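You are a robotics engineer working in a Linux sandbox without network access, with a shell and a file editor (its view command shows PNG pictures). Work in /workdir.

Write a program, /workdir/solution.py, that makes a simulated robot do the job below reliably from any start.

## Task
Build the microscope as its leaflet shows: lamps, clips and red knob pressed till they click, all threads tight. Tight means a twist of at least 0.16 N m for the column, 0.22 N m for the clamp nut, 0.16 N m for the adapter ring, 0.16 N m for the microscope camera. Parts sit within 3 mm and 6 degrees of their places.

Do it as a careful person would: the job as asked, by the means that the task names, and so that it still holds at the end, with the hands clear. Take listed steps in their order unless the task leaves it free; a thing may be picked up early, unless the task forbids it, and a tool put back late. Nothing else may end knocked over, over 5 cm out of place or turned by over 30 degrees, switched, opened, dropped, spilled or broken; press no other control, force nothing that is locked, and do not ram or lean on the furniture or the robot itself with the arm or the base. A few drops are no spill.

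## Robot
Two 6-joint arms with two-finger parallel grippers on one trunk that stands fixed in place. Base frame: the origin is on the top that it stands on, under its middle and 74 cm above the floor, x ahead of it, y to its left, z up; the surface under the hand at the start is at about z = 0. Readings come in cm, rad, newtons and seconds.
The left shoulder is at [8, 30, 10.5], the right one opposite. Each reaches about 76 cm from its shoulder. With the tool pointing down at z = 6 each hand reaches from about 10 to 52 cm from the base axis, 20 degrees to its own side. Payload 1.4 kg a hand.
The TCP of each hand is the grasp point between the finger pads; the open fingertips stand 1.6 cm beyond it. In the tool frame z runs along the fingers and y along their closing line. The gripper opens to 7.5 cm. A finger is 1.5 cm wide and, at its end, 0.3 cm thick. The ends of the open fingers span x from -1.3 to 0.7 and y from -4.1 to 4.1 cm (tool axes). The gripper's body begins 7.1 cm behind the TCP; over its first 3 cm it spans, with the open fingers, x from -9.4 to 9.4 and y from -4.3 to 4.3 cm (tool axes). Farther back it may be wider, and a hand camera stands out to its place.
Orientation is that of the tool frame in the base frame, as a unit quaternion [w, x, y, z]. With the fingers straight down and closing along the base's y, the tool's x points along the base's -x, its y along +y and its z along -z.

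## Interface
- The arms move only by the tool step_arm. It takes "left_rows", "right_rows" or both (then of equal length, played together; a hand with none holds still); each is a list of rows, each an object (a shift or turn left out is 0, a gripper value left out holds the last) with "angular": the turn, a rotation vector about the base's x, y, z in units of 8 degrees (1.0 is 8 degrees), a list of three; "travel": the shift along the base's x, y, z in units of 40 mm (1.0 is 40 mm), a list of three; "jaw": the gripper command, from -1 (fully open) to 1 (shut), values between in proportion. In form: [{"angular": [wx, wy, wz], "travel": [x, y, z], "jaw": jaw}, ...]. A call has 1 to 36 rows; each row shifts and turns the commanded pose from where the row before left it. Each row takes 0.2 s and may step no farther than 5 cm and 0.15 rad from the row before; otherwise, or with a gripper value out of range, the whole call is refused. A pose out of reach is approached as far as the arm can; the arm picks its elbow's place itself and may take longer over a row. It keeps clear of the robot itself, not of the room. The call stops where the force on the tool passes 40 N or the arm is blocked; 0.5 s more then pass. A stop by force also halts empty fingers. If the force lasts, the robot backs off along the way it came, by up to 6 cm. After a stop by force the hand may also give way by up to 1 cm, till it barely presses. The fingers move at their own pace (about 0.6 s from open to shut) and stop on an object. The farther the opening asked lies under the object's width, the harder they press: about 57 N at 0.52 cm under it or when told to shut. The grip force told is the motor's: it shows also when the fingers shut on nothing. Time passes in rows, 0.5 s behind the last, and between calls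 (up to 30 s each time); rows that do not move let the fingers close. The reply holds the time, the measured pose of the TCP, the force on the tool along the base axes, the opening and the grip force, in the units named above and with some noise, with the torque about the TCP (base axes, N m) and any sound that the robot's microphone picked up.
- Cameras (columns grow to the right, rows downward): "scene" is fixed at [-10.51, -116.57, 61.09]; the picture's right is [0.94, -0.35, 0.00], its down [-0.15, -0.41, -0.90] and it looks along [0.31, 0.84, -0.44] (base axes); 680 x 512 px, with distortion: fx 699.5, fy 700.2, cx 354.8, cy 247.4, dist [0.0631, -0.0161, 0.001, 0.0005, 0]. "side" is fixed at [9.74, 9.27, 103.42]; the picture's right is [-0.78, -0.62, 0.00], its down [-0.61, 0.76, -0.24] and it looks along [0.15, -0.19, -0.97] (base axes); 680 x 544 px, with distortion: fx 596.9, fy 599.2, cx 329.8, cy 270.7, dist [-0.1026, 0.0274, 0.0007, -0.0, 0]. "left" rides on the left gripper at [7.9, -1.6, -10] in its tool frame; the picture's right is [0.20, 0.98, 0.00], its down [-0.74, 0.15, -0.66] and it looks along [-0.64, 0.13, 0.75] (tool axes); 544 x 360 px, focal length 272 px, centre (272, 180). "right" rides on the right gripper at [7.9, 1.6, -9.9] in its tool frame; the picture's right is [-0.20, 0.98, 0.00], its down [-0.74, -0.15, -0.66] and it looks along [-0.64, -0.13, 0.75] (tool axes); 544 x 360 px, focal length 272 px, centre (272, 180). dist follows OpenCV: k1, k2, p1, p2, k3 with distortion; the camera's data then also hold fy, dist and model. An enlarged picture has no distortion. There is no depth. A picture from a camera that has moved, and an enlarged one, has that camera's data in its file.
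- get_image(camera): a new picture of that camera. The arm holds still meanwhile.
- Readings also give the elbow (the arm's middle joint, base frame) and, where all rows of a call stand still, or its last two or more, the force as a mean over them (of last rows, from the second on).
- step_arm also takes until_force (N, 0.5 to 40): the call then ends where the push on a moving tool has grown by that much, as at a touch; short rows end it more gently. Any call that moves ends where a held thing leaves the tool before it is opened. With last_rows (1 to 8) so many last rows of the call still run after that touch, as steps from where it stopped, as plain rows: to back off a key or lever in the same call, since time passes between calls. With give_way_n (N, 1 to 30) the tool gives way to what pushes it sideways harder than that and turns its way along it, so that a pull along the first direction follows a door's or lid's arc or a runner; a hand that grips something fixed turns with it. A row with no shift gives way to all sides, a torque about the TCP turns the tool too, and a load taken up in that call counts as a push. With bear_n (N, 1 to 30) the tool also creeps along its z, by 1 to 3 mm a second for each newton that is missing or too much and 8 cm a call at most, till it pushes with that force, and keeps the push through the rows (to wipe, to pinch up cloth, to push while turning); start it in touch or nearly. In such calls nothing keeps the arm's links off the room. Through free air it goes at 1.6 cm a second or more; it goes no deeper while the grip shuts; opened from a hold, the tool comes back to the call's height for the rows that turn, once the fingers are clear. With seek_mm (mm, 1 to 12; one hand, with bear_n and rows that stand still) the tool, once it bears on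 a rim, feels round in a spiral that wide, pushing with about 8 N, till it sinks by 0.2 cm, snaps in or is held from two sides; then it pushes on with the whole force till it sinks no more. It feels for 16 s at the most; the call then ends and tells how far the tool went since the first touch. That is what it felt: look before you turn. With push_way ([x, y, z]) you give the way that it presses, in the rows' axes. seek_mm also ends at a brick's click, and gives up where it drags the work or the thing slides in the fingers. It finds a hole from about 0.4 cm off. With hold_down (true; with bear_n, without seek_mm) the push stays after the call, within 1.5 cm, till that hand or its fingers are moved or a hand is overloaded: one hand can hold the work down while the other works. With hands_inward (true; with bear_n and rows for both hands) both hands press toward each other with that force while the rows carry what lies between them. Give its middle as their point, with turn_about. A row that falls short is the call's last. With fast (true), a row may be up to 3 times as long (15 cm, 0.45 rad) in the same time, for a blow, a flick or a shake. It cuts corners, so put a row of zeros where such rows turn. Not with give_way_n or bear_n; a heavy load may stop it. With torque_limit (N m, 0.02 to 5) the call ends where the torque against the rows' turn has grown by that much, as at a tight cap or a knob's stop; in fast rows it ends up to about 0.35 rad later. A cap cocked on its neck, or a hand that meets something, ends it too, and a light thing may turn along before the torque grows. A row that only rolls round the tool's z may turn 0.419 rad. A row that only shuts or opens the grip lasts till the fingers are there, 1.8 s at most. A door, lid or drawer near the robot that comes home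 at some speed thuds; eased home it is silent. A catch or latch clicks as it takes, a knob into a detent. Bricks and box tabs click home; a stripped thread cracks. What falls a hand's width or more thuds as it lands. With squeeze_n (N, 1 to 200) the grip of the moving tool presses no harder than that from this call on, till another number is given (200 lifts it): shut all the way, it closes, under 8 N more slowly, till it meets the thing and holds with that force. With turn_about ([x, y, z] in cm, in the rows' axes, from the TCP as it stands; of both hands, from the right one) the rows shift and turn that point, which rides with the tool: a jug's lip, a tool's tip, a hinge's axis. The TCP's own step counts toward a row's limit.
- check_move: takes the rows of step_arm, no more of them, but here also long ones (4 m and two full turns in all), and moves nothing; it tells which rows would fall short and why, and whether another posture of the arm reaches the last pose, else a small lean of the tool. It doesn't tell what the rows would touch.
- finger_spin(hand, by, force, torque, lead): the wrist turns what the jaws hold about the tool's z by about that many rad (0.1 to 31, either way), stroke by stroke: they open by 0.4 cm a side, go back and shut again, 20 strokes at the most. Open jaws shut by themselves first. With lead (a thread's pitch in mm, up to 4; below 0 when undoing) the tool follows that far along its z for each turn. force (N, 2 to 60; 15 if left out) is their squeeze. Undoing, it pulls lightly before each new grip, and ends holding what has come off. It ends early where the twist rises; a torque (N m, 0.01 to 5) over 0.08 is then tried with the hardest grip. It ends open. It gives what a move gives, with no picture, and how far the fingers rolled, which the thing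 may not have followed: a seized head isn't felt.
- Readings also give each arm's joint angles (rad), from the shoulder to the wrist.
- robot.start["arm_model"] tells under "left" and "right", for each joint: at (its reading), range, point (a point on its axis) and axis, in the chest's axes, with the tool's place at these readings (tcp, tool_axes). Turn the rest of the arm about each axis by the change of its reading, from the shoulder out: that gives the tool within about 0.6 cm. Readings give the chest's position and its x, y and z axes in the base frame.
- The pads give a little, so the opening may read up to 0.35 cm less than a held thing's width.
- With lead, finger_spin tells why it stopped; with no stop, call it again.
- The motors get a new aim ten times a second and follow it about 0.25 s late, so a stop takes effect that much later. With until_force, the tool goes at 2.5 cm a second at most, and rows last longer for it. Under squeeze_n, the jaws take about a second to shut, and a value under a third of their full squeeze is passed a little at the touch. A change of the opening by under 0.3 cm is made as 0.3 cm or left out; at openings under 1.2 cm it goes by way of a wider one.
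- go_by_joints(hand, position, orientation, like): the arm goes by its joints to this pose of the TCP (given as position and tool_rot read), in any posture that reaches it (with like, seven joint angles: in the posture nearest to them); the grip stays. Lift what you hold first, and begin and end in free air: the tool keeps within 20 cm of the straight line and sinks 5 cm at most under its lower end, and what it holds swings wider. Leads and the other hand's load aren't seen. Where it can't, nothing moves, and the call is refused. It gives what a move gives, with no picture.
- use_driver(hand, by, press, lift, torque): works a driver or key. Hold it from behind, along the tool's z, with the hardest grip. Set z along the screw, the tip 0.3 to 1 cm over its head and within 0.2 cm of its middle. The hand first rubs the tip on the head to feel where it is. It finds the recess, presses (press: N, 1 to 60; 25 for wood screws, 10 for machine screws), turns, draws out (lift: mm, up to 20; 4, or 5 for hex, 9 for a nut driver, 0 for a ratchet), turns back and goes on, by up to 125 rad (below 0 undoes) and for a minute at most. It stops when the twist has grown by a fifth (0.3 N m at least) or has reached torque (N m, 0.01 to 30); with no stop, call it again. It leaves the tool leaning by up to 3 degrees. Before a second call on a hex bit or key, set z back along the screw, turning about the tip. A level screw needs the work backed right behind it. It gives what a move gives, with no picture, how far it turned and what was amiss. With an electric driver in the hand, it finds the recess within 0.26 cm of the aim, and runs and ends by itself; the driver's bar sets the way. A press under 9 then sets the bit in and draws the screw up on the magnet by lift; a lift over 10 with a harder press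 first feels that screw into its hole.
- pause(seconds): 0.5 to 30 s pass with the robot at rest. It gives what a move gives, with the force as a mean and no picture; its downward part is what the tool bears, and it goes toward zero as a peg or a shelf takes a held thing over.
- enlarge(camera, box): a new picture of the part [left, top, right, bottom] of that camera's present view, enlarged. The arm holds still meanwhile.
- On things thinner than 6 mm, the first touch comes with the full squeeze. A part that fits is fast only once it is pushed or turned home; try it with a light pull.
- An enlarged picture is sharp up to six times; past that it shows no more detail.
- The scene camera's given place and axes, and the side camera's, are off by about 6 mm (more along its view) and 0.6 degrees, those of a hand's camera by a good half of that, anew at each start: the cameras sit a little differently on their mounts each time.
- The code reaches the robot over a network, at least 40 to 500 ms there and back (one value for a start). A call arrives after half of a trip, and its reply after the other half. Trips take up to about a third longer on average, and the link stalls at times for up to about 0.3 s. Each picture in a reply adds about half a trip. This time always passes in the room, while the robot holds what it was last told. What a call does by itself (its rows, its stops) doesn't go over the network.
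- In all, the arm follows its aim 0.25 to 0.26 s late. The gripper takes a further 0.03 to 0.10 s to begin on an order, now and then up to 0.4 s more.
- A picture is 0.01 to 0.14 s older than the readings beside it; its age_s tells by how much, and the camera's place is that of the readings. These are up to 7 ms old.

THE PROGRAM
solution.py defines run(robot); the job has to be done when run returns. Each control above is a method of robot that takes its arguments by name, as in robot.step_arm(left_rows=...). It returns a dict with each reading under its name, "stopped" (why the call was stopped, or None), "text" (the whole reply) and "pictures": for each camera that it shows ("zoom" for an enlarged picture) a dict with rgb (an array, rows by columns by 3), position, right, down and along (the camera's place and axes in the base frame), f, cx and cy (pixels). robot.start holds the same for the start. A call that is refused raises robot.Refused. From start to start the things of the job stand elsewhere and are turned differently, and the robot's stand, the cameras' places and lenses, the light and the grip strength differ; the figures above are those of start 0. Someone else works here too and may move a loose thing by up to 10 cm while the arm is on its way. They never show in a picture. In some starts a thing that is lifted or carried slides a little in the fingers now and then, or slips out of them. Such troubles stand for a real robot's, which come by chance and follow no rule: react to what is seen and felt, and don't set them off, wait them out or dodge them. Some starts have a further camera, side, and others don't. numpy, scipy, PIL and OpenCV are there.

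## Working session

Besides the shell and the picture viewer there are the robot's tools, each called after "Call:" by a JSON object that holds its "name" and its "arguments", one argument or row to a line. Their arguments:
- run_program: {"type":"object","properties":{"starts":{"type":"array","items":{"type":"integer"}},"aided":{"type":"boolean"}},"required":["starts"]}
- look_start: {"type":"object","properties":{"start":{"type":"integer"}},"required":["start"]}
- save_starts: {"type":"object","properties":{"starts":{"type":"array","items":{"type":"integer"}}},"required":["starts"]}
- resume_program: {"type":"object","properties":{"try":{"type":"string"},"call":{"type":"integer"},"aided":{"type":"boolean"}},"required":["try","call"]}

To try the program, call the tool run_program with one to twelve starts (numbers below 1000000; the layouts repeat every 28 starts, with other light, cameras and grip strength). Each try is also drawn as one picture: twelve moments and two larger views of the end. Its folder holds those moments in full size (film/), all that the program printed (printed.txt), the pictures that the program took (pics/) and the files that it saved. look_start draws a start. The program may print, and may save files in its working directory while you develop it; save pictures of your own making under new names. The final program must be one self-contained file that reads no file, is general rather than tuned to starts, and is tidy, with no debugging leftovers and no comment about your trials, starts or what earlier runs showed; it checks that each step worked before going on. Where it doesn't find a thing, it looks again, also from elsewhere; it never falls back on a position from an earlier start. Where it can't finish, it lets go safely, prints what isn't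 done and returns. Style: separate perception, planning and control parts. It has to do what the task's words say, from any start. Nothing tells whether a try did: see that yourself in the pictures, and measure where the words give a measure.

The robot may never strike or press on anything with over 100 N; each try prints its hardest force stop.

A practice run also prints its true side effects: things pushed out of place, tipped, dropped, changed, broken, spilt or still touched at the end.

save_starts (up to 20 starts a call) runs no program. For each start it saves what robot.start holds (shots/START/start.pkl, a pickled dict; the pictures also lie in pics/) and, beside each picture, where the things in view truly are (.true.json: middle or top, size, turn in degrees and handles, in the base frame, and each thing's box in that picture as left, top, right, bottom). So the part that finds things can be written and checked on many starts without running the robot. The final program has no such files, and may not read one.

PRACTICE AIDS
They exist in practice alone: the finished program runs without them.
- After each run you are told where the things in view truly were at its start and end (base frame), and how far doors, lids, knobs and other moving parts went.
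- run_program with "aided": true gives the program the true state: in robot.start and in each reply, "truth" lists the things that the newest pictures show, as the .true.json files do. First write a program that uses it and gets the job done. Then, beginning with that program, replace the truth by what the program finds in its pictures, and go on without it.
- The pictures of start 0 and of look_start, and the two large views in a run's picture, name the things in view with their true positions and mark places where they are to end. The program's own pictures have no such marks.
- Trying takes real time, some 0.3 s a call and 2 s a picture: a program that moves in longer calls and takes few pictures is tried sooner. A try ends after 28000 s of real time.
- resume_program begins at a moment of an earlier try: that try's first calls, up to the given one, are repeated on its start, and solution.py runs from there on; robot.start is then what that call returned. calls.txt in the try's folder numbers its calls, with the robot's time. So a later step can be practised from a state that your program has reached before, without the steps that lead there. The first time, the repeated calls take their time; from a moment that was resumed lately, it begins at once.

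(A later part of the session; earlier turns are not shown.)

```bash
cd /workdir && cat src/k_job.py
```

```text
from j_crew import *

# =====================================================================================
# The job, part 1: taking a part and bringing it home.
# =====================================================================================


class HemmedIn(NoWay):
    """A part that no hand gets at."""

    def __init__(self, name):
        super().__init__(f"no way to take the {name}")
        self.name = name


class Load:
    """A part in a hand.  yaw is how it is to stand on its seat, and slide the height at which it is let go."""

    def __init__(self, belief, name, taking):
        self.belief, self.name, self.part = belief, name, PARTS[name]
        self.planned, self.hand, self.grip = taking, taking.hand, taking.grip
        self.yaw = self.slide = 0.0
        self.clicks_before = np.inf

    @property
    def hold(self):
        return inv(self.belief.place(self.name)) @ self.belief.place(self.hand)

    def taking(self):
        """The hold as it has turned out."""
        taking = copy(self.planned)
        taking.hold = self.hold
        return taking

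    def seat(self, z=0.0):
        return seat_of(self.belief, self.name, z, self.yaw)

    def tool(self, z=0.0):
        return self.seat(z) @ self.hold

    def miss(self):
        return untwist(inv(self.seat()) @ self.belief.place(self.name))

    def pin(self):
        """An arm that is held by its far end may turn in the fingers, but its sleeve stays on the column."""
        self.belief.loosen(self.name, spread(0.02, 0.5, self.grip.middle))
        self.belief.fuse(self.name, self.part.host, self.part.seat @ upright(0, 0, 0, self.yaw + self.miss()[5]),
                         np.diag([400.0, 400, 100, 0, 0, 0]))

    def swung(self, z):
        """The tool pose that gives the part a height and its yaw, and leaves the rest to what guides it."""
        miss, tool = self.miss(), self.belief.place(self.hand)
        return shifted(turned(tool, -EZ * miss[5], self.belief.place(self.name)[:3, 3]), EZ * (z - miss[2]))


class Handler(Crew):
    def __init__(self, robot, belief=None):
        super().__init__(robot, belief)
        self.load, self.steadied, self.clicked, self.homed, self.clamped = None, None, set(), set(), False
        self.holds_used, self.attempt = {name: [] for name in PARTS}, 0

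    def planner(self, name):
        return Planner(self.belief, name, self.holds_used[name], self.attempt)

    # ---------------------------------------------------------------- taking

    def hover(self, name, choices):
        """Bring an open hand near a part for the best hold that can be come at; tells the hold and the way back."""
        for _, taking in choices:
            hand, tool = taking.hand, self.belief.place(name) @ taking.hold
            above = way_out(self.room(hand, other_arm=not self.may_move(OTHER[hand]), daring=True), tool, taking.body)
            if above is not None:
                self.holds_used[name].append((hand, tool))
                self.arms[hand].open(taking.grip.opening)
                self.go(hand, self.arms[hand].posture(above), [tool])
                log("TAKE", name, hand, taking.lean / DEG, taking.heading / DEG, taking.grip.tip, taking.grip.at)
                return taking, above[:3, 3] - tool[:3, 3]
        raise HemmedIn(name)

    def close_on(self, name, choices, squeeze=200):
        """Shut a hand on a part where it is."""
        belief = self.belief
        taking, back = self.hover(name, choices)
        arm, root = self.arms[taking.hand], belief.root(name)
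        if root not in SIDE:
            belief.loosen(root, in_plane(belief.place(root), 0.2, 1.0))
        if belief.parent[name] in (None, "tray"):
            belief.loosen(name, in_plane(belief.place(name), 0.15, 4 * shows_yaw(name)))
        self.eyes.measure_all(self.eyes.picture(arm.hand))
        seen = self.inspect(arm.hand, name, points_of(name, belief.place(name)))
        self.heed()
        if not seen and not self.confirm(name, OTHER[arm.hand]):
            raise Missing(name)
        arm.line(shifted(belief.place(name) @ taking.hold, 0.5 * back))
        self.inspect(arm.hand, name, points_of(name, belief.place(name)))
        arm.approach(belief.place(name) @ taking.hold)
        log("at grasp", untwist(inv(belief.place(name) @ taking.hold) @ arm.tool) * SHOW)
        self.shut_on(name, taking, squeeze)
        return taking

    def shut_on(self, name, taking, squeeze):
        arm = self.arms[taking.hand]
        width = arm.shut(squeeze)
        log("width", width, taking.grip.width)
        if abs(width + 0.1 - taking.grip.width) > 0.37:
            arm.open(taking.grip.opening)
            raise Trouble(f"the {name} is not between the fingers as it should be")

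    def grasp(self, name, choices):
        belief, taking = self.belief, self.close_on(name, choices)
        fingers, grip = taking.hand + " fingers", taking.grip
        local = inv(belief.place(fingers)) @ belief.place(name)
        middle = apply(local, grip.middle)
        doubt = spread(0.12, (2.5, 2.5, 5 * shows_yaw(name)), grip.middle)
        belief.put(name, shifted(local, -EY * middle[1]), doubt, fingers)
        self.load = Load(belief, name, taking)
        return self.load

    def pick_up(self, name, choices):
        load = self.grasp(name, choices)
        arm = self.arms[load.hand]
        arm.weight = load.part.weight
        arm.line(shifted(arm.tool, EZ * (load.part.lift + 2.0)), step=0.6)
        seen = self.inspect(arm.hand, name, points_of(name, self.belief.place(name)))
        log("in hand", seen, untwist(load.planned.hold @ self.belief.local[name]) * SHOW, "force", arm.force)

    def open_up(self, load, local, doubt, parent):
        """Let go of a part, which then is expected at some place on a parent, and draw the hand away."""
        arm, was = self.arms[load.hand], (shape_of(load.name), self.belief.place(load.name))
        arm.relax()
        arm.open(load.grip.ajar)
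        self.belief.put(load.name, local, doubt, parent)
        self.load, self.swept = None, []
        self.withdraw(load.hand, [was])

    # ---------------------------------------------------------------- changing the hold

    def put_aside(self, load, place):
        arm, name = self.arms[load.hand], load.name
        self.go(load.hand, arm.posture(shifted(place @ load.hold, 3 * EZ)), [place @ load.hold])
        self.glance(load, points_of(name, place))
        arm.settle(shifted(place @ load.hold, 0.6 * EZ), 0.2)
        arm.line(shifted(place @ load.hold, -0.3 * EZ), step=0.3, rest=1)
        there = self.belief.place(name)
        log("aside", untwist(inv(place) @ there) * SHOW)
        there = resting(place, there)
        self.open_up(load, there, in_plane(there, 0.4, 4, *(() if is_standing(there) else (0.1, 5))), None)
        if not self.confirm(name, load.hand):
            raise Missing(name)

    def hand_over(self, load, place, taker):
        giver = self.arms[load.hand]
        self.go(load.hand, giver.posture(place @ load.hold))
        self.glance(load, points_of(load.name, place))
        self.grasp(load.name, [(0, taker)])
        self.arms[taker.hand].weight, giver.weight = load.part.weight, 0.0
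        giver.open(load.grip.opening)
        self.withdraw(load.hand)
        self.park(load.hand)

    def fetch(self, name):
        """Get a part into a hold in which it can be put home; tells how to put it."""
        for _ in range(5):
            planner, load = self.planner(name), self.load
            if load is None:
                self.pick_up(name, planner.first_holds(self.free_spots(name)))
                continue
            ways = puttings(planner.without[load.hand], name, load.grip, load.hold)
            if ways:
                return ways[0]
            spots = self.free_spots(name)
            for _, way in (planner.detours([(0.0, load.taking())], spots) or planner.detours([(0.0, load.planned)], spots)
                           or planner.resting_places([(0.0, load.planned)], spots))[:1]:
                log("DETOUR", way.place[:3, 3], yaw_of(way.place) / DEG, way.taker and way.taker.lean / DEG)
                if way.taker:
                    self.hand_over(load, way.place, way.taker)
                else:
                    self.put_aside(load, way.place)
        raise NoWay(f"no hold in which the {name} can be put home")

    # ---------------------------------------------------------------- bringing home

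    def glance(self, load, points):
        """Measure afresh how a part sits in the hand after it was carried; tells whether it was made out."""
        belief = self.belief
        belief.loosen(load.name, spread(0.1, 2.0, load.grip.middle))
        belief.loosen("base", in_plane(belief.place("base"), 0.1, 0.4))
        self.eyes.measure_all(self.eyes.picture(load.hand))
        return self.inspect(load.hand, load.name, points)

    def remeasure(self, load, points, tried=None):
        """Measure a held part and some points of the work with both cameras."""
        name, other = load.name, OTHER[load.hand]
        points = np.vstack([points, points_of(name, self.belief.place(name))])
        self.eyes.seen, self.eyes.missed = set(), set()
        seen = self.glance(load, points)
        log("remeasured", load.hand, int(seen), load.miss() * SHOW)
        self.watch(other, name, points, tried)
        if not self.inspect(other, name, points) and not seen:
            raise Missing(name)
        log("remeasured", other, load.miss() * SHOW)
        if "base" in self.eyes.missed - self.eyes.seen and not self.confirm("base", other):
            raise Missing("base")

    def check(self, load):
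        """Measure a held part against what it goes onto."""
        points = np.vstack([points_of(load.name, self.belief.place(load.name)), load.seat(load.miss()[2] - 1.5)[:3, 3]])
        if not any([self.inspect(hand, load.name, points) for hand in SIDE]):
            self.remeasure(load, points)

    def bring(self, load, putting):
        arm, part = self.arms[load.hand], load.part
        load.yaw, load.slide = putting.yaw, putting.slide
        stops = [load.tool(z) for z in np.linspace(part.depth + 1.2, load.slide, 4)]
        self.go(load.hand, arm.posture(stops[0]), stops[1:])
        self.keep_free(load.hand, stops + [shifted(stops[-1], -5 * EZ)] * (part.joint == "click"))
        self.remeasure(load, points_of(load.name, load.seat(part.depth - part.lead)))

    def align(self, load, height):
        arm = self.arms[load.hand]
        arm.line(load.tool(height), step=0.7)
        for _ in range(3):
            self.check(load)
            for _ in range(3):
                if np.hypot(*load.miss()[:2]) > 0.08 or np.linalg.norm(load.miss()[3:]) > 0.8 * DEG:
                    arm.correct(load.tool(height))
            log("aligned", load.miss() * SHOW)
            if np.hypot(*load.miss()[:2]) < 0.12:
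                break

    def sink(self, load, height, enough, step, shake=0.4):
        """Lower a held part to a height; if it stops short of enough, on a rim or by the joints' friction, nudge and shake it."""
        arm = self.arms[load.hand]
        arm.line(load.tool(height), step=step)
        log("lowered", height, load.miss() * SHOW, arm.force)
        if load.miss()[2] > enough:
            arm.line(load.tool(height), push=7.5 * shake, rest=2)
            log("nudged", load.miss() * SHOW, arm.force)
        if load.miss()[2] > enough:
            arm.wiggle(load.tool(load.miss()[2] - 0.75 * shake), shake, 3)
            log("wiggled", load.miss() * SHOW, arm.force)
        return load.miss()[2] <= enough

    def enter(self, load, end):
        """Start a held part into its fit, which it is to follow down to some height."""
        arm, part = self.arms[load.hand], load.part
        gate = part.depth - part.lead
        if part.lead:
            arm.settle(load.tool(part.depth + 0.45), 0.2)
        tried = []
        for shake in (0.4, 0.75, 1.1):
            self.align(load, gate + 0.45)
            if self.sink(load, max(end, gate - 0.9), max(end + 0.2, gate - 0.5, 0.3), 0.25, shake):
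                return
            arm.line(load.tool(gate + 0.8), step=0.5)
            self.remeasure(load, points_of(load.name, load.seat(gate)), tried)
        raise Trouble(f"the {load.name} doesn't go in")

    def poise(self, load):
        """Hold a part that is let go above its fit true, with the fingertips just clear of the rim."""
        tips = apply(load.hold, hand_body(load.hand, round(load.grip.width, 1)).points)[:, 2].min()
        self.align(load, load.part.depth - min(tips, 0) + 0.2)

    def slide_down(self, load, end):
        start = load.miss()[2]
        for height in np.linspace(start, end, 2 + int(abs(start - end) / 2))[1:]:
            if not self.sink(load, height, height + 0.35, 0.5):
                break

    def square_up(self, load):
        """Turn a part that is guided by its fit to its yaw."""
        arm, height = self.arms[load.hand], min(load.miss()[2], load.slide)
        for _ in range(4):
            if self.clamped and load.name in ARMS:
                load.pin()
            self.check(load)
            askew = abs(load.miss()[5])
            log("squaring", load.miss() * SHOW)
            if askew < 0.5 * load.part.play:
                break
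            arm.relax()
            arm.settle(load.swung(height), 0.15, 4, 0.3 * load.part.play)
            self.allow_creep(askew / DEG * (load.name in ARMS))

    def has_clicked(self, load):
        if self.arms[load.hand].clicks > load.clicks_before:
            self.clicked.add(load.name)
        return load.name in self.clicked

    def press(self, load):
        """Push harder and harder until the part clicks.  One that is a little askew jams, so the firmest pushes rock it."""
        arm, tool = self.arms[load.hand], load.swung(load.miss()[2])
        q, start, last = arm.posture(tool), load.miss(), 0
        for push in (10, 15, 20, 24, 28, 31, 34, 37):
            stopped, last = arm.bear(q, last, push), push
            if push >= load.part.snap and not stopped and not self.has_clicked(load):
                stopped = arm.rock(tool, load.seat()[:3, 3], 3.5 * DEG, push)
            log("push", push, arm.force, load.miss() * SHOW, self.has_clicked(load), stopped)
            if stopped or self.has_clicked(load) or np.hypot(*(load.miss() - start)[:2]) > 1.0:
                break
        arm.send([arm.aim_for(q)], step=1.0, rest=2)
        self.has_clicked(load)

    def set_home(self, load):
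        """Take a part that is in its fit the rest of the way, and let it go."""
        part = load.part
        if part.is_poised:
            self.poise(load)
        elif part.joint == "loose" and load.miss()[2] > load.slide + 0.15:
            self.slide_down(load, load.slide)
        if not part.any_yaw:
            self.square_up(load)
        if part.joint == "click" and not self.has_clicked(load) and not is_makeshift(part, load.grip):
            self.press(load)
        miss = load.miss()
        self.open_up(load, *self.landing(load))
        log("let go", miss * SHOW)
        self.examine(load.name, miss[2])

    def landing(self, load):
        """Where a part in its fit comes to rest once it is free, with what doubt, and on what."""
        part = load.part
        rest = self.rest_of(load.name) @ upright(0, 0, part.rest * (part.joint == "thread"), load.yaw + load.miss()[5])
        return rest, spread((0.1, 0.1, 0.25), (1.5, 1.5, 3 * shows_yaw(load.name))), part.host

    def deliver(self, load, putting):
        self.bring(load, putting)
        load.clicks_before = self.arms[load.hand].clicks
        if not load.part.is_poised:
            self.enter(load, load.slide if load.part.joint == "loose" else load.part.rest - 0.1)
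        self.set_home(load)

    # ---------------------------------------------------------------- holding the work

    def holds_in_place(self, name):
        """Holds on a seated part by a free hand, well away from the other one if that can't make room."""
        place = self.belief.place(name)
        for cost, taking in self.planner(name).in_place()[:80]:
            hand, other = taking.hand, OTHER[taking.hand]
            if self.may_move(hand) and (self.may_move(other) or arms_apart(
                    self.belief, {hand: joints_for(hand, place @ taking.hold), other: None}) > 3):
                yield cost, taking

    def take_in_place(self, name, choices, yaw=0.0):
        """Take hold of a part on its host, on which it is to have some yaw."""
        load = self.grasp(name, choices)
        load.yaw = load.miss()[5] if load.part.any_yaw else yaw
        load.clicks_before = self.arms[load.hand].clicks
        self.keep_free(load.hand, [self.arms[load.hand].tool, load.tool()])
        self.remeasure(load, points_of(name, load.seat()))
        return load

    def steady(self, choices):
        """Take hold of the screen bracket, and keep it level and true."""
        load = self.take_in_place("screen bracket", choices)
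        self.load, self.steadied, self.swept = None, load, []
        if not self.clamped:
            self.arms[load.hand].settle(load.tool(), 0.1)
        self.square_up(load)
        self.belief.put("washer", PARTS["washer"].seat, spread(0.06, 1), "base")

    def let_be(self):
        load, self.steadied = self.steadied, None
        if load is not None:
            self.set_down_in_place(load)

    def set_down_in_place(self, load):
        local = load.part.seat @ upright(0, 0, 0, load.yaw + load.miss()[5])
        self.open_up(load, local, spread((0.1, 0.1, 0.15), (2, 2.5, 1.5 * shows_yaw(load.name))), load.part.host)

    # ---------------------------------------------------------------- looking at the work

    def rest_of(self, name):
        return PARTS[name].seat if self.clamped else PARTS[name].seat @ PARTS[name].sag

    def miss_of(self, name):
        """How far a part on its host is from its seat."""
        local = inv(self.rest_of(name)) @ self.belief.local[name]
        return untwist(local @ upright(0, 0, 0, -yaw_of(local) * PARTS[name].any_yaw))

    def allow_creep(self, degrees):
        for name in ARMS:
            if self.belief.parent[name] == "base":
                self.belief.loosen(name, spread(0, np.array([0.25, 0.25, 1]) * degrees))

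    def yaw_on_base(self, name):
        """The yaw of a part that looks the same after half a turn."""
        return wrap(yaw_of(inv(self.belief.place("base")) @ self.belief.place(name)), np.pi)

    def examine(self, name, let_go_at=0.0):
        """Measure a part on its host; it may have stuck anywhere up to the height at which it was let go."""
        belief, tried = self.belief, []
        local, doubt, host = belief.local[name], belief.doubt(name, belief.parent[name]), belief.parent[name]
        guesses = [local @ upright(0, 0, z) for z in (0, *np.arange(let_go_at, 0.9, -1.2))]
        points = np.vstack([points_of(name, belief.place(host) @ guess) for guess in guesses[:2]])
        for attempt in range(4):
            hands = [hand for hand in SIDE if self.sees(hand, name, points) > 0.3]
            if attempt or not hands:
                hands = sorted(SIDE, key=lambda hand: -SIDE[hand] * points[0, 1])[attempt % 2:][:1]
                self.watch(hands[0], name, points, tried, 0.55)
            views = [self.survey_site(hand, name, points) for hand in hands]
            for guess in guesses:
                belief.put(name, guess, doubt, host)
                if any([self.eyes.measure(view, name, 0.62).sound for view in views]) and self.miss_of(name)[2] > -0.35:
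                    log("END", name, self.miss_of(name) * SHOW)
                    return
        raise Missing(name)
```

```bash
cd /workdir && cat src/f_find.py
```

```text
from e_belief import *

# =====================================================================================
# Perception, part 3: searching a picture for a thing whose place is not known.
# =====================================================================================

PICTURE, FOCAL = np.array([544, 360]), 272.4
KIT_AREA, TABLE_AREA = ((9.0, 53.0), (-58.0, 37.0)), ((2.0, 53.0), (-60.0, 37.0))


class Paint:
    """Spots on a shape and round it, with the colour that the shape has there."""

    def __init__(self, view, shape, place, around=(), most=14):
        eye, middle = view.camera[:3, 3], apply(place, shape.middle)
        corners = view.project(apply(place, shape.skin(1.0)))
        low, high = corners.min(0), corners.max(0)
        step = np.sqrt(np.prod(high - low)) / 36
        grid = np.stack(np.meshgrid(*[np.arange(a - 6 * step, b + 6 * step, step) for a, b in zip(low, high)]), -1)
        rays = view.rays(grid.reshape(-1, 2))
        length, which, colour = cast([(shape, place), *around], eye, rays)
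        tone = np.log(colour + 25).astype(np.float32)
        picture, own, near = tone.reshape(*grid.shape[:2], 3), (which == 0).reshape(grid.shape[:2]), np.ones((3, 3), np.uint8)
        even = (cv2.dilate(picture, near) - cv2.erode(picture, near)).max(2) < 0.3
        inner = np.flatnonzero(next(mask for mask in (cv2.erode(np.uint8(own), near) & even, own, ~own) if mask.any()))
        apart = cv2.distanceTransform(np.uint8(~own), cv2.DIST_L2, 3).ravel()
        outer = np.flatnonzero((apart > 2.5) & (apart < 4.5) & (which < 0))
        hue = np.round((tone[inner, 0] - tone[inner, 2]) / 0.8) + 5 * (colour[inner].max(1) < 90)
        groups = sorted([inner[hue == h] for h in np.unique(hue)], key=len, reverse=True)
        groups = [g for g in groups if len(g) > 0.03 * len(inner)]
        random = np.random.default_rng(0)
        groups = [random.permutation(g)[:most if i == 0 else most // 3] for i, g in enumerate(groups)]
        groups.append(random.permutation(outer)[:most // 2])
        spots = np.concatenate(groups)
        depth = np.where(which[spots] == 0, length[spots], np.linalg.norm(middle - eye))
        self.points = apply(inv(place), eye + depth[:, None] * rays[spots])
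        self.group = np.repeat(np.arange(len(groups)), [len(g) for g in groups])
        self.tone, self.around = tone[spots], self.group == len(groups) - 1
        self.tone[self.around] = np.median(tone[groups[0]], axis=0)

    def agreement(self, view, pixels, free):
        """How well, from 0 to 1, the picture has these colours at the pixels (..., spot, 2) that are free."""
        miss = view.sample(pixels) - self.tone
        light = miss.mean(-1)
        hue = ((miss - light[..., None]) ** 2).sum(-1) / (0.17 + 0.3 * self.tone.std(1)) ** 2
        like = np.exp(-0.5 * (hue + (np.maximum(np.abs(light + 0.05) - 0.3, 0) / 0.2) ** 2))
        shares = [((like * free)[..., self.group == g].sum(-1) + 0.25) / (free[..., self.group == g].sum(-1) + 0.5)
                  for g in range(self.group.max() + 1)]
        merit = shares[0] * (1 - 0.5 * shares[-1])
        for share in shares[1:-1] if self.around.any() else ():
            merit = merit * (0.5 + 0.5 * share)
        return merit


def free_map(view, things, highest):
    """A coarse picture that is 1 where no thing is in the way that is higher than some level."""
    grid = np.stack(np.meshgrid(*[np.arange(2, n, 4) for n in view.size]), -1)
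    rays = view.rays(grid.reshape(-1, 2))
    length, which, colour = cast(things, view.camera[:3, 3], rays)
    is_floor = (view.camera[2, 3] + np.minimum(length, 1e3) * rays[:, 2] < highest) & (colour.max(1) > 90)
    return cv2.erode(np.uint8(((which < 0) | is_floor).reshape(grid.shape[:2])), np.ones((2, 2)))


def is_free(view, free, pixels):
    cells = np.clip((pixels + 0.5) * free.shape[::-1] / view.size, 0, np.subtract(free.shape[::-1], 1)).astype(int)
    return view.inside(pixels, 1) & (free[cells[..., 1], cells[..., 0]] > 0)


def scan(view, shape, rests, area, free, most=3):
    """The likeliest places of a shape in a view; rests are the poses that it may have over a point of the table."""
    eye = view.camera[:3, 3]
    size = np.ptp(apply(rests[0], shape.skin(1.0)), axis=0)
    step = max(0.05 * size[:2].max(), 0.18)
    spots = np.stack(np.meshgrid(*[np.arange(*span, step) for span in area], [0.0]), -1).reshape(-1, 3)
    lifted = spots + EZ * apply(rests[0], shape.middle)[2]
    spots = spots[is_free(view, free, view.project(lifted)) & (unit(eye - lifted)[:, 2] > 0.35)]
    if not len(spots):
        return []
    rests = [shifted(rest, -apply(rest, shape.middle) * (1, 1, 0)) for rest in rests]
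    small = view.reduced(int(np.clip(0.9 * step / view.pixel_size(np.median(spots, axis=0)), 1, 6)))
    tiles = np.unique(np.round(unit(eye - spots)[:, :2] / np.clip(2.6 / size[2], 0.3, 3)), axis=0, return_inverse=True)[1].ravel()
    hopes = []
    for tile in range(tiles.max() + 1):
        some = spots[tiles == tile]
        for index, rest in enumerate(rests):
            if index % 6 == 0:
                paint = Paint(view, shape, shifted(rests[min(index + 3, len(rests) - 1)], some.mean(0)))
            pixels = small.project(apply(rest, paint.points) + some[:, None])
            shown = is_free(small, free, pixels)
            merit = paint.agreement(small, pixels, shown) * np.minimum(shown.mean(1) / 0.7, 1) ** 2
            hopes += [(merit[i], index, some[i]) for i in np.argsort(-merit)[:600] if merit[i] > 0.15]
    bunches = {}
    for merit, index, spot in sorted(hopes, key=lambda hope: -hope[0])[:4000]:
        bunches.setdefault((index // 6, *np.round(spot[:2] / 7)), []).append((merit, shifted(rests[index], spot)))
    peaks = []
    for bunch in [bunch[:200] for bunch in bunches.values()][:14]:
        outline = Outline(small, shape, bunch[0][1], most=80)
        if len(outline.points) >= 12:
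            pixels = small.project(np.array([apply(place, outline.points) for _, place in bunch]))
            merits = outline.response(pixels).mean(1) * np.sqrt([merit for merit, _ in bunch])
            peaks.append((merits.max(), bunch[merits.argmax()][1]))
    best = []
    for merit, place in sorted(peaks, key=lambda peak: -peak[0]):
        if all(gap(place, other)[0] > 1.0 or gap(place, other)[1] > 0.4 for _, other in best):
            best.append((merit, place))
    return [place for merit, place in best[:most] if merit > 0.6 * best[0][0]]


def in_plane(place, shift, yaw, height=0.02, tilt=0.15):
    """Covariance of a thing that stands on something level."""
    turn = carry(pose(turn=place[:3, :3].T))
    return turn @ spread((shift, shift, height), (tilt, tilt, yaw)) @ turn.T


def is_standing(place):
    return tilt_of(place) < 0.03 and abs(place[2, 3]) < 0.25


def resting(rest, seen):
    """A pose of rest, shifted and turned on its level to where the thing was seen."""
    return shifted(turned(rest, EZ * rotvec(seen @ inv(rest))[2], rest[:3, 3]), (seen - rest)[:3, 3] * (1, 1, 0))


def likeness(fit, shape, around=()):
    """How much, from 0 to 1, a fit looks like the thing itself."""
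    if fit.count < 20:
        return 0.0
    view, paint = fit.view, Paint(fit.view, shape, fit.place, [*around, *fit.view.hidden_by], 45)
    pixels = view.project(apply(fit.place, paint.points))
    skin = apply(fit.place, shape.skin(1.0))
    skin = skin[thinned(len(skin), 150)]
    shown = view.inside(view.project(skin)).mean() * share_seen(view.camera[:3, 3], skin, [*around, *view.hidden_by])
    return (fit.share * np.sqrt(paint.agreement(view, pixels, view.inside(pixels)))
            * min(1, shown / (0.6 if shape.reach > 10 else 0.8)))


class Quest:
    """What is known of a thing that is sought: how and where it may lie, and shapes to keep clear of meanwhile.

    Hints are (likeness, spot) pairs, and mistakes are places where a second look did not bear it out."""

    def __init__(self, name, as_laid_out, ghosts=(), hints=()):
        self.poses, self.area = (laid_out(name), KIT_AREA) if as_laid_out else (any_way(name), TABLE_AREA)
        self.has_fallen, self.ghosts, self.hints, self.mistakes = name not in FLOORS and not as_laid_out, ghosts, list(hints), []

    def odds(self, place):
        repeats = sum(np.less(gap(place, old), (1.2, 0.4)).all() for old in self.mistakes)
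        return (0.88 if tilt_of(place) > 0.3 else 1.0) * 0.75 ** repeats

    def doubt(self, shape, place, shift, yaw):
        """Unless it stands on the table, a thing may lean on something."""
        if not self.has_fallen or is_standing(place):
            return in_plane(place, shift, yaw)
        about = carry(pose(shape.middle))
        return about @ in_plane(place, shift, yaw, 0.4, 11) @ about.T


class Eyes:
    """Takes pictures with the hands' cameras and keeps the belief in step with them."""

    def __init__(self, robot, belief):
        self.robot, self.belief = robot, belief
        self.seen, self.missed, self.gone = set(), set(), set()

    def view(self, picture, hand):
        belief = self.belief
        return View(picture, hand, belief.place(hand + " eye"), self.in_the_way(hand))

    def in_the_way(self, hand):
        """What a hand's camera sees of the robot."""
        belief = self.belief
        own_arm = link_things(hand, belief.errors[hand].true_joints())[:2]
        return [*belief.hand_things(hand), *own_arm, *belief.arm_things(OTHER[hand]), (MAST, np.eye(4))]

    def picture(self, hand):
        return self.view(self.robot.get_image(camera=hand)["pictures"][hand], hand)

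    def close_up(self, hand, points, margin=1.0):
        """An enlarged picture round some points."""
        local = apply(inv(self.belief.place(hand + " eye")), points)
        pixels = PICTURE / 2 + FOCAL * local[:, :2] / np.maximum(local[:, 2:], 1)
        size = np.ptp(pixels, axis=0) + 2 * margin * FOCAL / max(local[:, 2].min(), 5)
        size = PICTURE * np.clip((size / PICTURE).max(), 1 / 5, 1)
        if size[0] > 0.8 * PICTURE[0]:
            return self.picture(hand)
        corner = np.clip((pixels.min(0) + pixels.max(0) - size) / 2, 0, PICTURE - size)
        reply = self.robot.enlarge(camera=hand, box=[int(a) for a in (*corner, *(corner + size))])
        return self.view(reply["pictures"]["zoom"], hand)

    def fit(self, view, name, shape=None, **options):
        belief, eye = self.belief, view.hand + " eye"
        view.camera = belief.place(eye)
        view.hidden_by = self.in_the_way(view.hand)
        if name.endswith("fingers"):
            view.hidden_by = view.hidden_by[1:]
        return Fit(view, shape or shape_of(name), belief.place(name), belief.doubt(name, eye),
                   belief.things([name]), **options)

    def accept(self, name, fit):
        view = fit.view
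        self.belief.fuse(name, view.hand + " eye", inv(view.camera) @ fit.place, fit.information, fit.pull)

    def measure(self, view, name, least=0.62):
        """Fit a known thing in a view and take the result in if it is sound."""
        fit = self.fit(view, name)
        fit.sound = fit.count >= 25 and fit.share >= least and fit.surprise < 5.5
        if fit.sound:
            self.accept(name, fit)
            self.gone.discard(name)
        elif fit.count >= 50 and fit.share < 0.09 and self.belief.parent[name] is None:
            self.gone.add(name)
        if fit.sound or fit.count > 100:
            (self.seen if fit.sound else self.missed).add(self.belief.root(name))
        return fit

    def measure_widely(self, view, name):
        """Fit a thing that may lie some way off the place where it is believed to be."""
        arms = [link for link in self.belief.lineage(name) if link in ARMS and self.belief.parent[link] == "base"]
        slack = [(name, spread((0.07, 0.07, 0.25) if arms else 0.35, 3))] + [(arm, spread(0, (0, 0, 4))) for arm in arms]
        for link, more in slack:
            self.belief.loosen(link, more)
        found = self.measure(view, name, 0.7).sound
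        for link, more in () if found else slack:
            self.belief.loosen(link, -more)
        return found

    def measure_turned(self, view, name):
        """Fit a thing that is on its spot, but may have been turned any way."""
        belief, parent = self.belief, self.belief.parent[name]
        local, doubt = belief.local[name], belief.doubt(name, parent)

        def share_at(yaw):
            belief.put(name, local @ upright(0, 0, 0, yaw), spread((0.1, 0.1, 0.2), (2, 2, 6)), parent)
            fit = self.fit(view, name)
            return fit.share * min(1, fit.count / 120)

        share_at(max(np.arange(0, 360, 15) * DEG, key=share_at))
        found = self.measure(view, name, 0.78).sound
        if not found:
            belief.put(name, local, doubt, parent)
        return found

    def measure_fingers(self, view):
        name, opening = view.hand + " fingers", self.belief.opening[view.hand]
        fit = self.fit(view, name, fingers_shape(round(opening, 2)), rim_only=True)
        if fit.share > 0.75 and fit.surprise < 5.5:
            self.accept(name, fit)

    def measure_all(self, view):
        """Fit the known things that a view shows fairly large, the surest first."""
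        belief = self.belief
        shown = [name for name in belief.names()
                 if view.inside(view.project(apply(belief.place(name), shape_of(name).middle)), -20)
                 and shape_of(name).reach > 12 * view.pixel_size(belief.place(name)[:3, 3])]
        return {name: self.measure(view, name, 0.7) for name in sorted(shown, key=lambda n: -shape_of(n).reach)}

    def landed(self, place, middle, eye):
        """A place on the table, moved along the line of sight onto the tray or the base if one of them is there."""
        belief, middle = self.belief, apply(place, middle)
        for floor, (*size, level) in FLOORS.items():
            lift = (eye - middle) * level / (eye - middle)[2]
            if belief.knows(floor) and (np.abs(apply(inv(belief.place(floor)), middle + lift)[:2]) < size).all():
                return shifted(place, lift)
        return place

    def sightings(self, view, name, shape, quest):
        """The places where a view may show a thing, as (likeness, fit), the likeliest first."""
        belief, eye, others, found = self.belief, view.hand + " eye", self.belief.things(), []
        view.camera = belief.place(eye)
        free = free_map(view, view.hidden_by + others, 2.4 if quest.has_fallen else -np.inf)
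        for rests in quest.poses:
            for place in scan(view, shape, rests, quest.area, free):
                place = self.landed(place, shape.middle, view.camera[:3, 3]) if quest.has_fallen else place
                if all(shape_of(other).reach < shape.reach or quest.has_fallen and other in FLOORS
                       for other in belief.clashing(shape, place)):
                    belief.put(name, place, quest.doubt(shape, place, 0.1 * shape.reach + 0.2, 4))
                    fit = Fit(view, shape, place, belief.doubt(name, eye), others)
                    fit.rest, fit.doubt, fit.odds = place, belief.doubt(name, eye), quest.odds(fit.place)
                    found.append((fit.odds * likeness(fit, shape, others), fit))
                    belief.forget(name)
        return sorted(found, key=lambda sighting: -sighting[0])

    def closer_look(self, view, shape, sightings):
        """The best of the sightings round the first one as an enlarged picture shows them: likeness, old fit and new fit."""
        belief, (best, first), found = self.belief, sightings[0], []
        others = belief.things([name for name in belief.clashing(shape, first.place) if shape_of(name).reach < shape.reach])
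        close = self.close_up(view.hand, apply(first.place, shape.skin(1.0)), 1.5)
        for merit, rival in sightings[:6]:
            if merit > 0.6 * best and np.linalg.norm(apply(rival.place, shape.middle) - apply(first.place, shape.middle)) < 2:
                fit = Fit(close, shape, rival.place, rival.doubt / 10, others)
                found.append((rival.odds * likeness(fit, shape, others), rival, fit))
        return max(found, key=lambda sighting: sighting[0])

    def search(self, view, name, quest, sure):
        """Look for a thing in a view.  An unsure sighting is kept as a hint, and two fair ones make a find."""
        belief, shape = self.belief, self.belief.with_fittings(name)
        sightings = self.sightings(view, name, shape, quest)
        if not sightings or sightings[0][0] < 0.3:
            return False
        merit, first, fit = self.closer_look(view, shape, sightings)
        spot = apply(fit.place, shape.middle)
        log("sighting", name, fit.view.n, sightings[0][0], merit, fit.share, fit.place[:2, 3], fit.place[2, 3], -fit.place[2, :3])
        earlier = max([old for old, there in quest.hints if np.linalg.norm(there - spot) < 1.5], default=0)
        if merit < sure and min(merit, earlier) < max(sure - 0.13, 0.44):
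            quest.hints += [(merit, spot)] * bool(merit > 0.3)
            return False
        place = resting(first.rest, fit.place)
        belief.put(name, place, quest.doubt(shape, place, 5, 8))
        self.accept(name, fit)
        return True
```

```bash
cd /workdir && cat src/i_control.py; grep -n "ON_TRAY\|ON_TABLE" src/*.py
```

```text
from h_grasp import *

# =====================================================================================
# Control: the arms' moves.  Poses are true ones and are turned into readings here.
# =====================================================================================

STIFFNESS = np.array([80.0, 80.0, 80.0, 10.0, 10.0, 10.0])
MOST_TRIM = np.array([0.9, 0.9, 1.3, 0.05, 0.05, 0.05])


def offset(a, b):
    """Shift and turn from pose b to pose a, along the base's axes."""
    return np.r_[a[:3, 3] - b[:3, 3], rotvec(a[:3, :3] @ b[:3, :3].T)]


def row(a, b):
    return {"travel": ((b[:3, 3] - a[:3, 3]) / 4).tolist(),
            "angular": (rotvec(b[:3, :3] @ a[:3, :3].T) / (8 * DEG)).tolist()}


def in_steps(poses, step, turn):
    """The poses, filled in so that each lies within a step and a turn of the one before."""
    fine = poses[:1]
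    for a, b in zip(poses, poses[1:]):
        distance, angle = gap(a, b)
        count = int(max(distance / step, angle / min(turn, 0.145))) + 1
        fine += [blend(a, b, (i + 1) / count) for i in range(count)]
    return fine


class Arm:
    """The joints are springs: aim is the pose that they pull toward, trim makes up for their friction."""

    def __init__(self, robot, belief, hand):
        self.robot, self.belief, self.hand, self.error = robot, belief, hand, belief.errors[hand]
        self.reply, self.clicks = None, 0
        self.read(robot.start)
        self.aim, self.trim, self.weight = self.reading, np.zeros(6), 0.0

    def read(self, reply):
        self.reply = reply
        self.clicks += bool(re.search(r"heard:.*(snap|click)", reply["text"]))
        for hand in SIDE:
            if hand + "_joint angles" in reply:
                self.belief.read_joints(hand, np.delete(reply[hand + "_joint angles"], 2))
                self.belief.opening[hand] = float(np.clip(reply[hand + "_finger_gap"], 0, OPEN))

    @property
    def joints(self):
        return self.error.true_joints()

    @property
    def tool(self):
        return self.belief.place(self.hand)

    @property
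    def reading(self):
        return chain(self.hand, self.error.q)[0]

    @property
    def force(self):
        return np.array(self.reply.get(self.hand + "_mean force", self.reply[self.hand + "_ft_force"]))

    def twist(self, about):
        """The torque (N m) that resists a clockwise turn about an upright axis through a point."""
        return self.reply[self.hand + "_ft_torque"][2] + np.cross(self.tool[:3, 3] - about, self.reply[self.hand + "_ft_force"])[2] / 100

    def aim_for(self, q, push=0.0):
        """The aim that brings the arm to a posture and has it push straight down there (N)."""
        q = self.error.read_joints(q) + (push - self.weight) * weight_torques(self.hand, q) / STIFFNESS
        aim = chain(self.hand, q)[0]
        trimmed = joints_for(self.hand, pose(aim[:3, 3] + self.trim[:3], rot(self.trim[3:]) @ aim[:3, :3]))
        return chain(self.hand, np.clip(q if trimmed is None else trimmed, JOINT_LOW + 0.005, JOINT_HIGH - 0.005))[0]

    def send(self, aims, step=4.8, turn=0.145, rest=0, opening=None, **options):
        """Set the fingers and lead the aim through some poses; tells why the arm was stopped, or None."""
        aims = in_steps([self.aim, *aims], step, turn)
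        aims = aims[:opening is not None] + aims + aims[-1:] * rest
        for first in range(0, len(aims) - 1, 36):
            some = aims[first:first + 37]
            rows = [row(a, b) for a, b in zip(some, some[1:])]
            if opening is not None and first == 0:
                rows[0] = {"jaw": float(1 - 2 * opening / OPEN)}
            try:
                self.read(self.robot.step_arm(**{self.hand + "_rows": rows}, **options))
            except self.robot.Refused as refusal:
                return f"the move was refused ({refusal})"
            self.aim = some[-1]
            if self.reply["stopped"]:
                self.aim, self.trim = self.reading, np.zeros(6)
                return self.reply["stopped"]
            short = re.search(r"out of reach.*?row (\d+): (.*?); short by ([\d.]+) cm and ([\d.]+) rad", self.reply["text"])
            if short:
                last, asked = some[int(short[1]) - 1:int(short[1]) + 1]
                distance, angle = gap(last, asked)
                self.aim = blend(asked, last, min(1, (float(short[3]) + 20 * float(short[4])) / (distance + 20 * angle + 1e-6)))
                if "at its end" in short[2]:
                    self.leave_limits()
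                return short[2]
        return None

    def leave_limits(self):
        """An aim beyond a joint's end holds the arm fast, unless a single row turns the hand all the way back."""
        here, inside = self.reading, chain(self.hand, np.clip(self.error.q, JOINT_LOW + 0.1, JOINT_HIGH - 0.1))[0]
        self.aim = in_steps([here, pose(here[:3, 3], inside[:3, :3])], 1, 0.145)[1]
        with suppress(self.robot.Refused):
            self.read(self.robot.step_arm(**{self.hand + "_rows": [row(here, self.aim)]}))

    def follow(self, path, room, body):
        """Go along a path of postures, slowly where there is little room."""
        aims, pace, self.trim = [], 0.8, np.zeros(6)
        for a, b in zip(path, path[1:]):
            length, s = room.sweep(a, b, body), 0.0
            turn = sum(gap(*[chain(self.hand, a + t * (b - a))[0] for t in ts])[1] for ts in ((0, 0.5), (0.5, 1)))
            while s < 1:
                clear = room.clearance(a + s * (b - a), body, 4.0)
                pace = np.clip(min(pace + 1.0, 0.7 + 0.9 * clear, 1.0 + 0.6 * (1 - s) * length), 0.8, 4.0)
                s = min(1.0, s + min(pace / length, 0.12 / (turn + 1e-6)))
                aims.append(self.aim_for(a + s * (b - a)))
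        return self.send(aims)

    def go(self, goal, room, rounds=3):
        """Go to a posture by a free path.  Where an empty hand comes to rest tells where the robot truly aims."""
        body = room.body()
        stopped = self.follow(room.path(self.joints, goal, body, rounds), room, body)
        if stopped:
            raise (NoWay if "other arm" in stopped else Trouble)(f"the {self.hand} arm was stopped on its way: {stopped}")
        if not self.belief.held(self.hand):
            self.aim = blend(self.aim, self.reading, 0.5)

    def posture(self, tool):
        q = joints_for(self.hand, tool)
        if q is None:
            raise Trouble(f"out of the {self.hand} arm's reach")
        return q

    def line(self, *tools, step=1.0, push=0.0, **options):
        """Go straight through some tool poses."""
        stopped = self.send([self.aim_for(self.posture(tool), push) for tool in tools], step, 0.08 * step, **options)
        if stopped:
            raise Trouble(f"the {self.hand} hand was stopped: {stopped}")

    def correct(self, tool, gain=0.9):
        """Aim beyond a pose by as much as friction has kept the arm from it."""
        self.trim = np.zeros(6)
        trim = offset(self.aim, self.aim_for(self.joints)) - (1 - gain) * offset(tool, self.tool)
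        self.trim = np.clip(trim, -MOST_TRIM, MOST_TRIM)
        self.line(tool, step=0.7)

    def relax(self):
        """Stop pushing and bearing, and stay."""
        self.weight, self.trim = 0.0, np.zeros(6)
        self.send([self.aim_for(self.joints)], step=1.2)

    def wiggle(self, tool, radius, push):
        """Feel round in a widening spiral."""
        radii = np.arange(0.2, radius, 0.8 * radius ** 0.5 / 36)
        spiral = [r * np.array([np.cos(i), np.sin(i), 0]) for i, r in enumerate(radii)]
        self.line(*[shifted(tool, by) for by in spiral], tool, push=push, step=1.5, rest=1)

    def settle(self, tool, within=0.1, tries=3, skew=0.8 * DEG):
        self.line(tool, step=0.7)
        for _ in range(tries):
            distance, angle = gap(self.tool, tool)
            if distance > within or angle > skew:
                self.correct(tool)

    def approach(self, tool):
        """Settle at a pose, or at least near it."""
        with suppress(Trouble):
            self.settle(tool, 0.12)
        if gap(self.tool, tool)[0] > 0.7:
            raise Trouble(f"the {self.hand} hand doesn't get to its hold")

    def bear(self, q, start, end):
        """Raise or lower the downward push that the arm makes in a posture."""
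        pushes = np.linspace(start, end, 2 + int(abs(end - start) / 2.5))[1:]
        return self.send([self.aim_for(q, push) for push in pushes], rest=3)

    def rock(self, tool, about, angle, push):
        """Keep up a push while the hand leans round a point in a narrow cone."""
        cone = [turned(tool, angle * np.array([np.cos(a), np.sin(a), 0]), about) for a in np.arange(9) * np.pi / 4]
        postures = [joints_for(self.hand, leaning) for leaning in (*cone, tool)]
        return self.send([self.aim_for(q, push) for q in postures if q is not None], 0.5, 0.03, rest=2)

    def open(self, opening):
        if abs(opening - self.belief.opening[self.hand]) > 0.15:
            self.send([], opening=opening)

    def shut(self, force=200):
        self.send([], opening=0, squeeze_n=force)
        return self.belief.opening[self.hand]
src/c_kit.py:76:ON_TRAY = {
src/c_kit.py:81:ON_TABLE = {"base": (-90, 24), "tray": (-90, 24), "focus arm": (-90, 30), "lamp bracket": (-90, 30),
src/c_kit.py:116:    middle, wide = ON_TABLE[name]
src/e_belief.py:55:        for name in ON_TABLE:
src/e_belief.py:58:        for name, local in ON_TRAY.items():
src/j_crew.py:52:        self.sought = {name: Quest(name, True) for name in ON_TABLE}
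```

```bash
cd /workdir && sed -n 60,135p src/c_kit.py; sed -n 45,135p src/e_belief.py
```

```text
    "nut": Shape(Lathe([(0, 0), (1.19, 0), (1.19, 0.8), (1.8, 0.8), (1.8, 2.08), (1.6, 2.28), (0, 2.28)], BLACK)),
    "lens": Shape(Lathe([(0, 0), (1.5, 0), (1.5, 1.0), (1.9, 1.42), (1.9, 1.86), (1.9, 2.08), (1.9, 5.97), (2.2, 5.97),
                         (2.2, 6.48), (1.71, 6.48), (1.71, 8.89), (1.21, 8.89), (1.21, 9.34), (1.09, 9.46),
                         (0.9, 9.46), (0, 9.46)], BLACK,
                        paint={4: BRASS, 6: STEEL, 7: STEEL, 8: STEEL, 11: STEEL, 12: STEEL, 13: STEEL})),
    "adapter": Shape(Lathe([(0, 0.62), (1.22, 0.62), (1.22, 0.11), (1.33, 0), (1.78, 0), (1.78, 1.78), (1.2, 1.78),
                            (1.2, 2.23), (1.09, 2.35), (0.88, 2.35), (0, 2.35)], PEWTER, paint={0: STEEL, 3: STEEL, 9: SOOT})),
    "camera": Shape(
        rod(1.69, (0, 0.79), BLACK), pebble(2.39, (0.79, 4.19), 0.3, BLUE),
        *[box((-1.87, 1.87), (y - 0.1, y + 0.1), (4.15, 4.21), BLACK) for y in 0.6 * np.arange(-2.5, 3)]),
    "monitor": Shape(box((-5.45, 5.45), (-0.7, 0.7), (0, 7.15), STEEL),
                     box((-4.98, 4.98), (-0.72, -0.7), (1.75, 6.75), BLACK)),
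}


# How the parts on the tray stand on it, and how the others lie on the table: yaw and its range either way.
ON_TRAY = {
    "plate": upright(*TRAY_PLATE, 1.5), "washer": upright(*TRAY_WASHER, 1.5), "column": upright(*TRAY_COLUMN, 0.6),
    "monitor": upright(*TRAY_MONITOR, 0.8),
    **{f"lamp {i + 1}": upright(*at, 1.9) for i, at in enumerate(TRAY_LAMPS)},
    **{f"clip {i + 1}": upright(*at, 1.6) for i, at in enumerate(TRAY_CLIPS)}}
ON_TABLE = {"base": (-90, 24), "tray": (-90, 24), "focus arm": (-90, 30), "lamp bracket": (-90, 30),
            "screen bracket": (-90, 36), "ring light": (0, 0), "lens": (0, 0), "camera": (0, 87), "collar": (0, 0),
            "knob": (0, 0), "spacer": (0, 0), "nut": (0, 0), "adapter": (0, 0)}


def kind(name):
    return name.rstrip(" 12")


def shape_of(name):
    return SHAPES[kind(name)]


@lru_cache(32)
def is_round(name):
    return all(isinstance(s, Lathe) and np.allclose(s.frame, np.eye(4)) for s in shape_of(name).solids)


def height_of(name):
    return shape_of(name).skin(1.0)[:, 2].max()


@lru_cache(32)
def has_no_top(name):
    """Whether a part is the same upside down."""
    skin = shape_of(name).skin(0.3) * (1, 1, -1) + EZ * height_of(name)
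    return is_round(name) and np.abs(shape_of(name).solids[0].distance(skin)).max() < 0.01


def shows_yaw(name):
    return not is_round(name)


def laid_out(name):
    """The poses in which a thing may stand at the start."""
    middle, wide = ON_TABLE[name]
    return [[upright(0, 0, 0, yaw * DEG) for yaw in np.arange(middle - wide, middle + wide + 1, 6)]]


def stable_sides(name):
    """The directions in a part that may point down when it lies on the table."""
    skin = shape_of(name).skin(0.3)
    hull, sides = ConvexHull(skin), []
    corners = skin[hull.vertices] - skin.mean(0)
    for normal in sorted(hull.equations[:, :3], key=lambda normal: (corners @ normal).max()):
        down = unit((np.hypot(*normal[:2]), 0, normal[2])) if is_round(name) else normal
        rocked = [frame_along((0, 0, 0), down)[:3, :3] @ unit((np.cos(a), np.sin(a), 4)) for a in np.arange(12) * 30 * DEG]
        if all(down @ side < 0.9 for side in sides) and (corners @ np.transpose(rocked)).max(0).min() > 0.995 * (corners @ down).max():
            sides.append(down)
    return sorted([side for side in sides if side[2] < 0.99 or not has_no_top(name)], key=lambda side: side[2])


@lru_cache(32)
def any_way(name):
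    """The poses in which a thing may lie: for each side that it can rest on, its turns about the vertical."""

    def __init__(self):
        self.cov, self.slots = np.zeros((0, 0)), {}
        self.local, self.parent, self.lost = {}, {}, set()
        self.errors = {hand: ArmError(hand) for hand in SIDE}
        self.opening = dict.fromkeys(SIDE, OPEN)
        for hand in SIDE:
            self.renew(hand, np.diag(ArmError.DOUBT ** 2))
            self.put(hand + " fingers", np.eye(4), spread(0.04, 0.1), hand)
            self.put(hand + " eye", CAMERA_MOUNT[hand], spread((0.19, 0.19, 0.42), 0.25), hand)
        for name in ON_TABLE:
            self.put(name, np.eye(4), spread(1, 1))
            self.forget(name)
        for name, local in ON_TRAY.items():
            self.put(name, local, spread((0.15, 0.15, 0.03), 2.5 if "lamp" in name else (0.5, 0.5, 2.5)), "tray")

    def renew(self, name, cov):
        if name not in self.slots:
            self.slots[name] = slice(len(self.cov), len(self.cov) + len(cov))
            self.cov = np.pad(self.cov, (0, len(cov)))
        slot = self.slots[name]
        self.cov[slot], self.cov[:, slot] = 0, 0
        self.cov[slot, slot] = cov

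    def put(self, name, local, doubt, parent=None):
        """Set a frame afresh on its parent."""
        self.renew(name, doubt)
        self.local[name], self.parent[name] = local, parent
        self.lost.discard(name)

    def hang(self, name, parent):
        """Hang a frame on another parent where it is."""
        change = self.slopes(name, parent)
        self.local[name], self.parent[name] = inv(self.place(parent)) @ self.place(name), parent
        slot = self.slots[name]
        self.cov[slot] = change @ self.cov
        self.cov[:, slot] = self.cov @ change.T

    def loosen(self, name, doubt):
        self.cov[self.slots[name], self.slots[name]] += doubt

    def forget(self, name):
        self.local[name], self.parent[name] = self.place(name), None
        self.lost.add(name)

    def knows(self, name):
        return self.root(name) not in self.lost

    def names(self):
        return [name for name in self.local if kind(name) in SHAPES and self.knows(name)]

    def riders(self, name):
        """The things that hang on a thing, also by way of others."""
        children = [child for child, parent in self.parent.items() if parent == name and kind(child) in SHAPES]
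        return children + [rider for child in children for rider in self.riders(child)]

    def with_fittings(self, name):
        """The shape of a thing together with the low things on it."""
        fittings = [(shape_of(rider), self.local[rider]) for rider in self.riders(name) if self.parent[rider] == name]
        return Shape(*shape_of(name).solids, *[solid.moved(local) for shape, local in fittings for solid in shape.solids
                                               if apply(local, shape.skin(1.0))[:, 2].max() < 7.8])

    def lineage(self, name):
        """A frame and all that it hangs on, down to a thing on the table or a hand."""
        return [name] if name in SIDE or self.parent[name] is None else [name, *self.lineage(self.parent[name])]

    def root(self, name):
        return self.lineage(name)[-1]

    def clashing(self, shape, place):
        """The known things that a shape would run into."""
        skin = apply(place, shape.skin(1.0))
        return [name for name in self.names() if shape_of(name).distance(self.place(name), skin, 0) < -0.25]

    def held(self, hand):
        return [name for name in self.names() if self.root(name) == hand]

    def things(self, leave_out=()):
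        return [(shape_of(name), self.place(name)) for name in self.names() if name not in leave_out]

    def hand_things(self, hand, tool=None, opening=None):
        tool = self.place(hand + " fingers") if tool is None else tool
        opening = round(self.opening[hand] if opening is None else opening, 1)
        return [(fingers_shape(opening), tool), (palm_shape(opening), tool)]

    def arm_things(self, hand, q=None, opening=None):
        q = self.errors[hand].true_joints() if q is None else q
        tool = chain(hand, q)[0]
        return [*self.hand_things(hand, tool, opening), (camera_shape(hand), tool), *link_things(hand, q)]

    def place(self, name):
```

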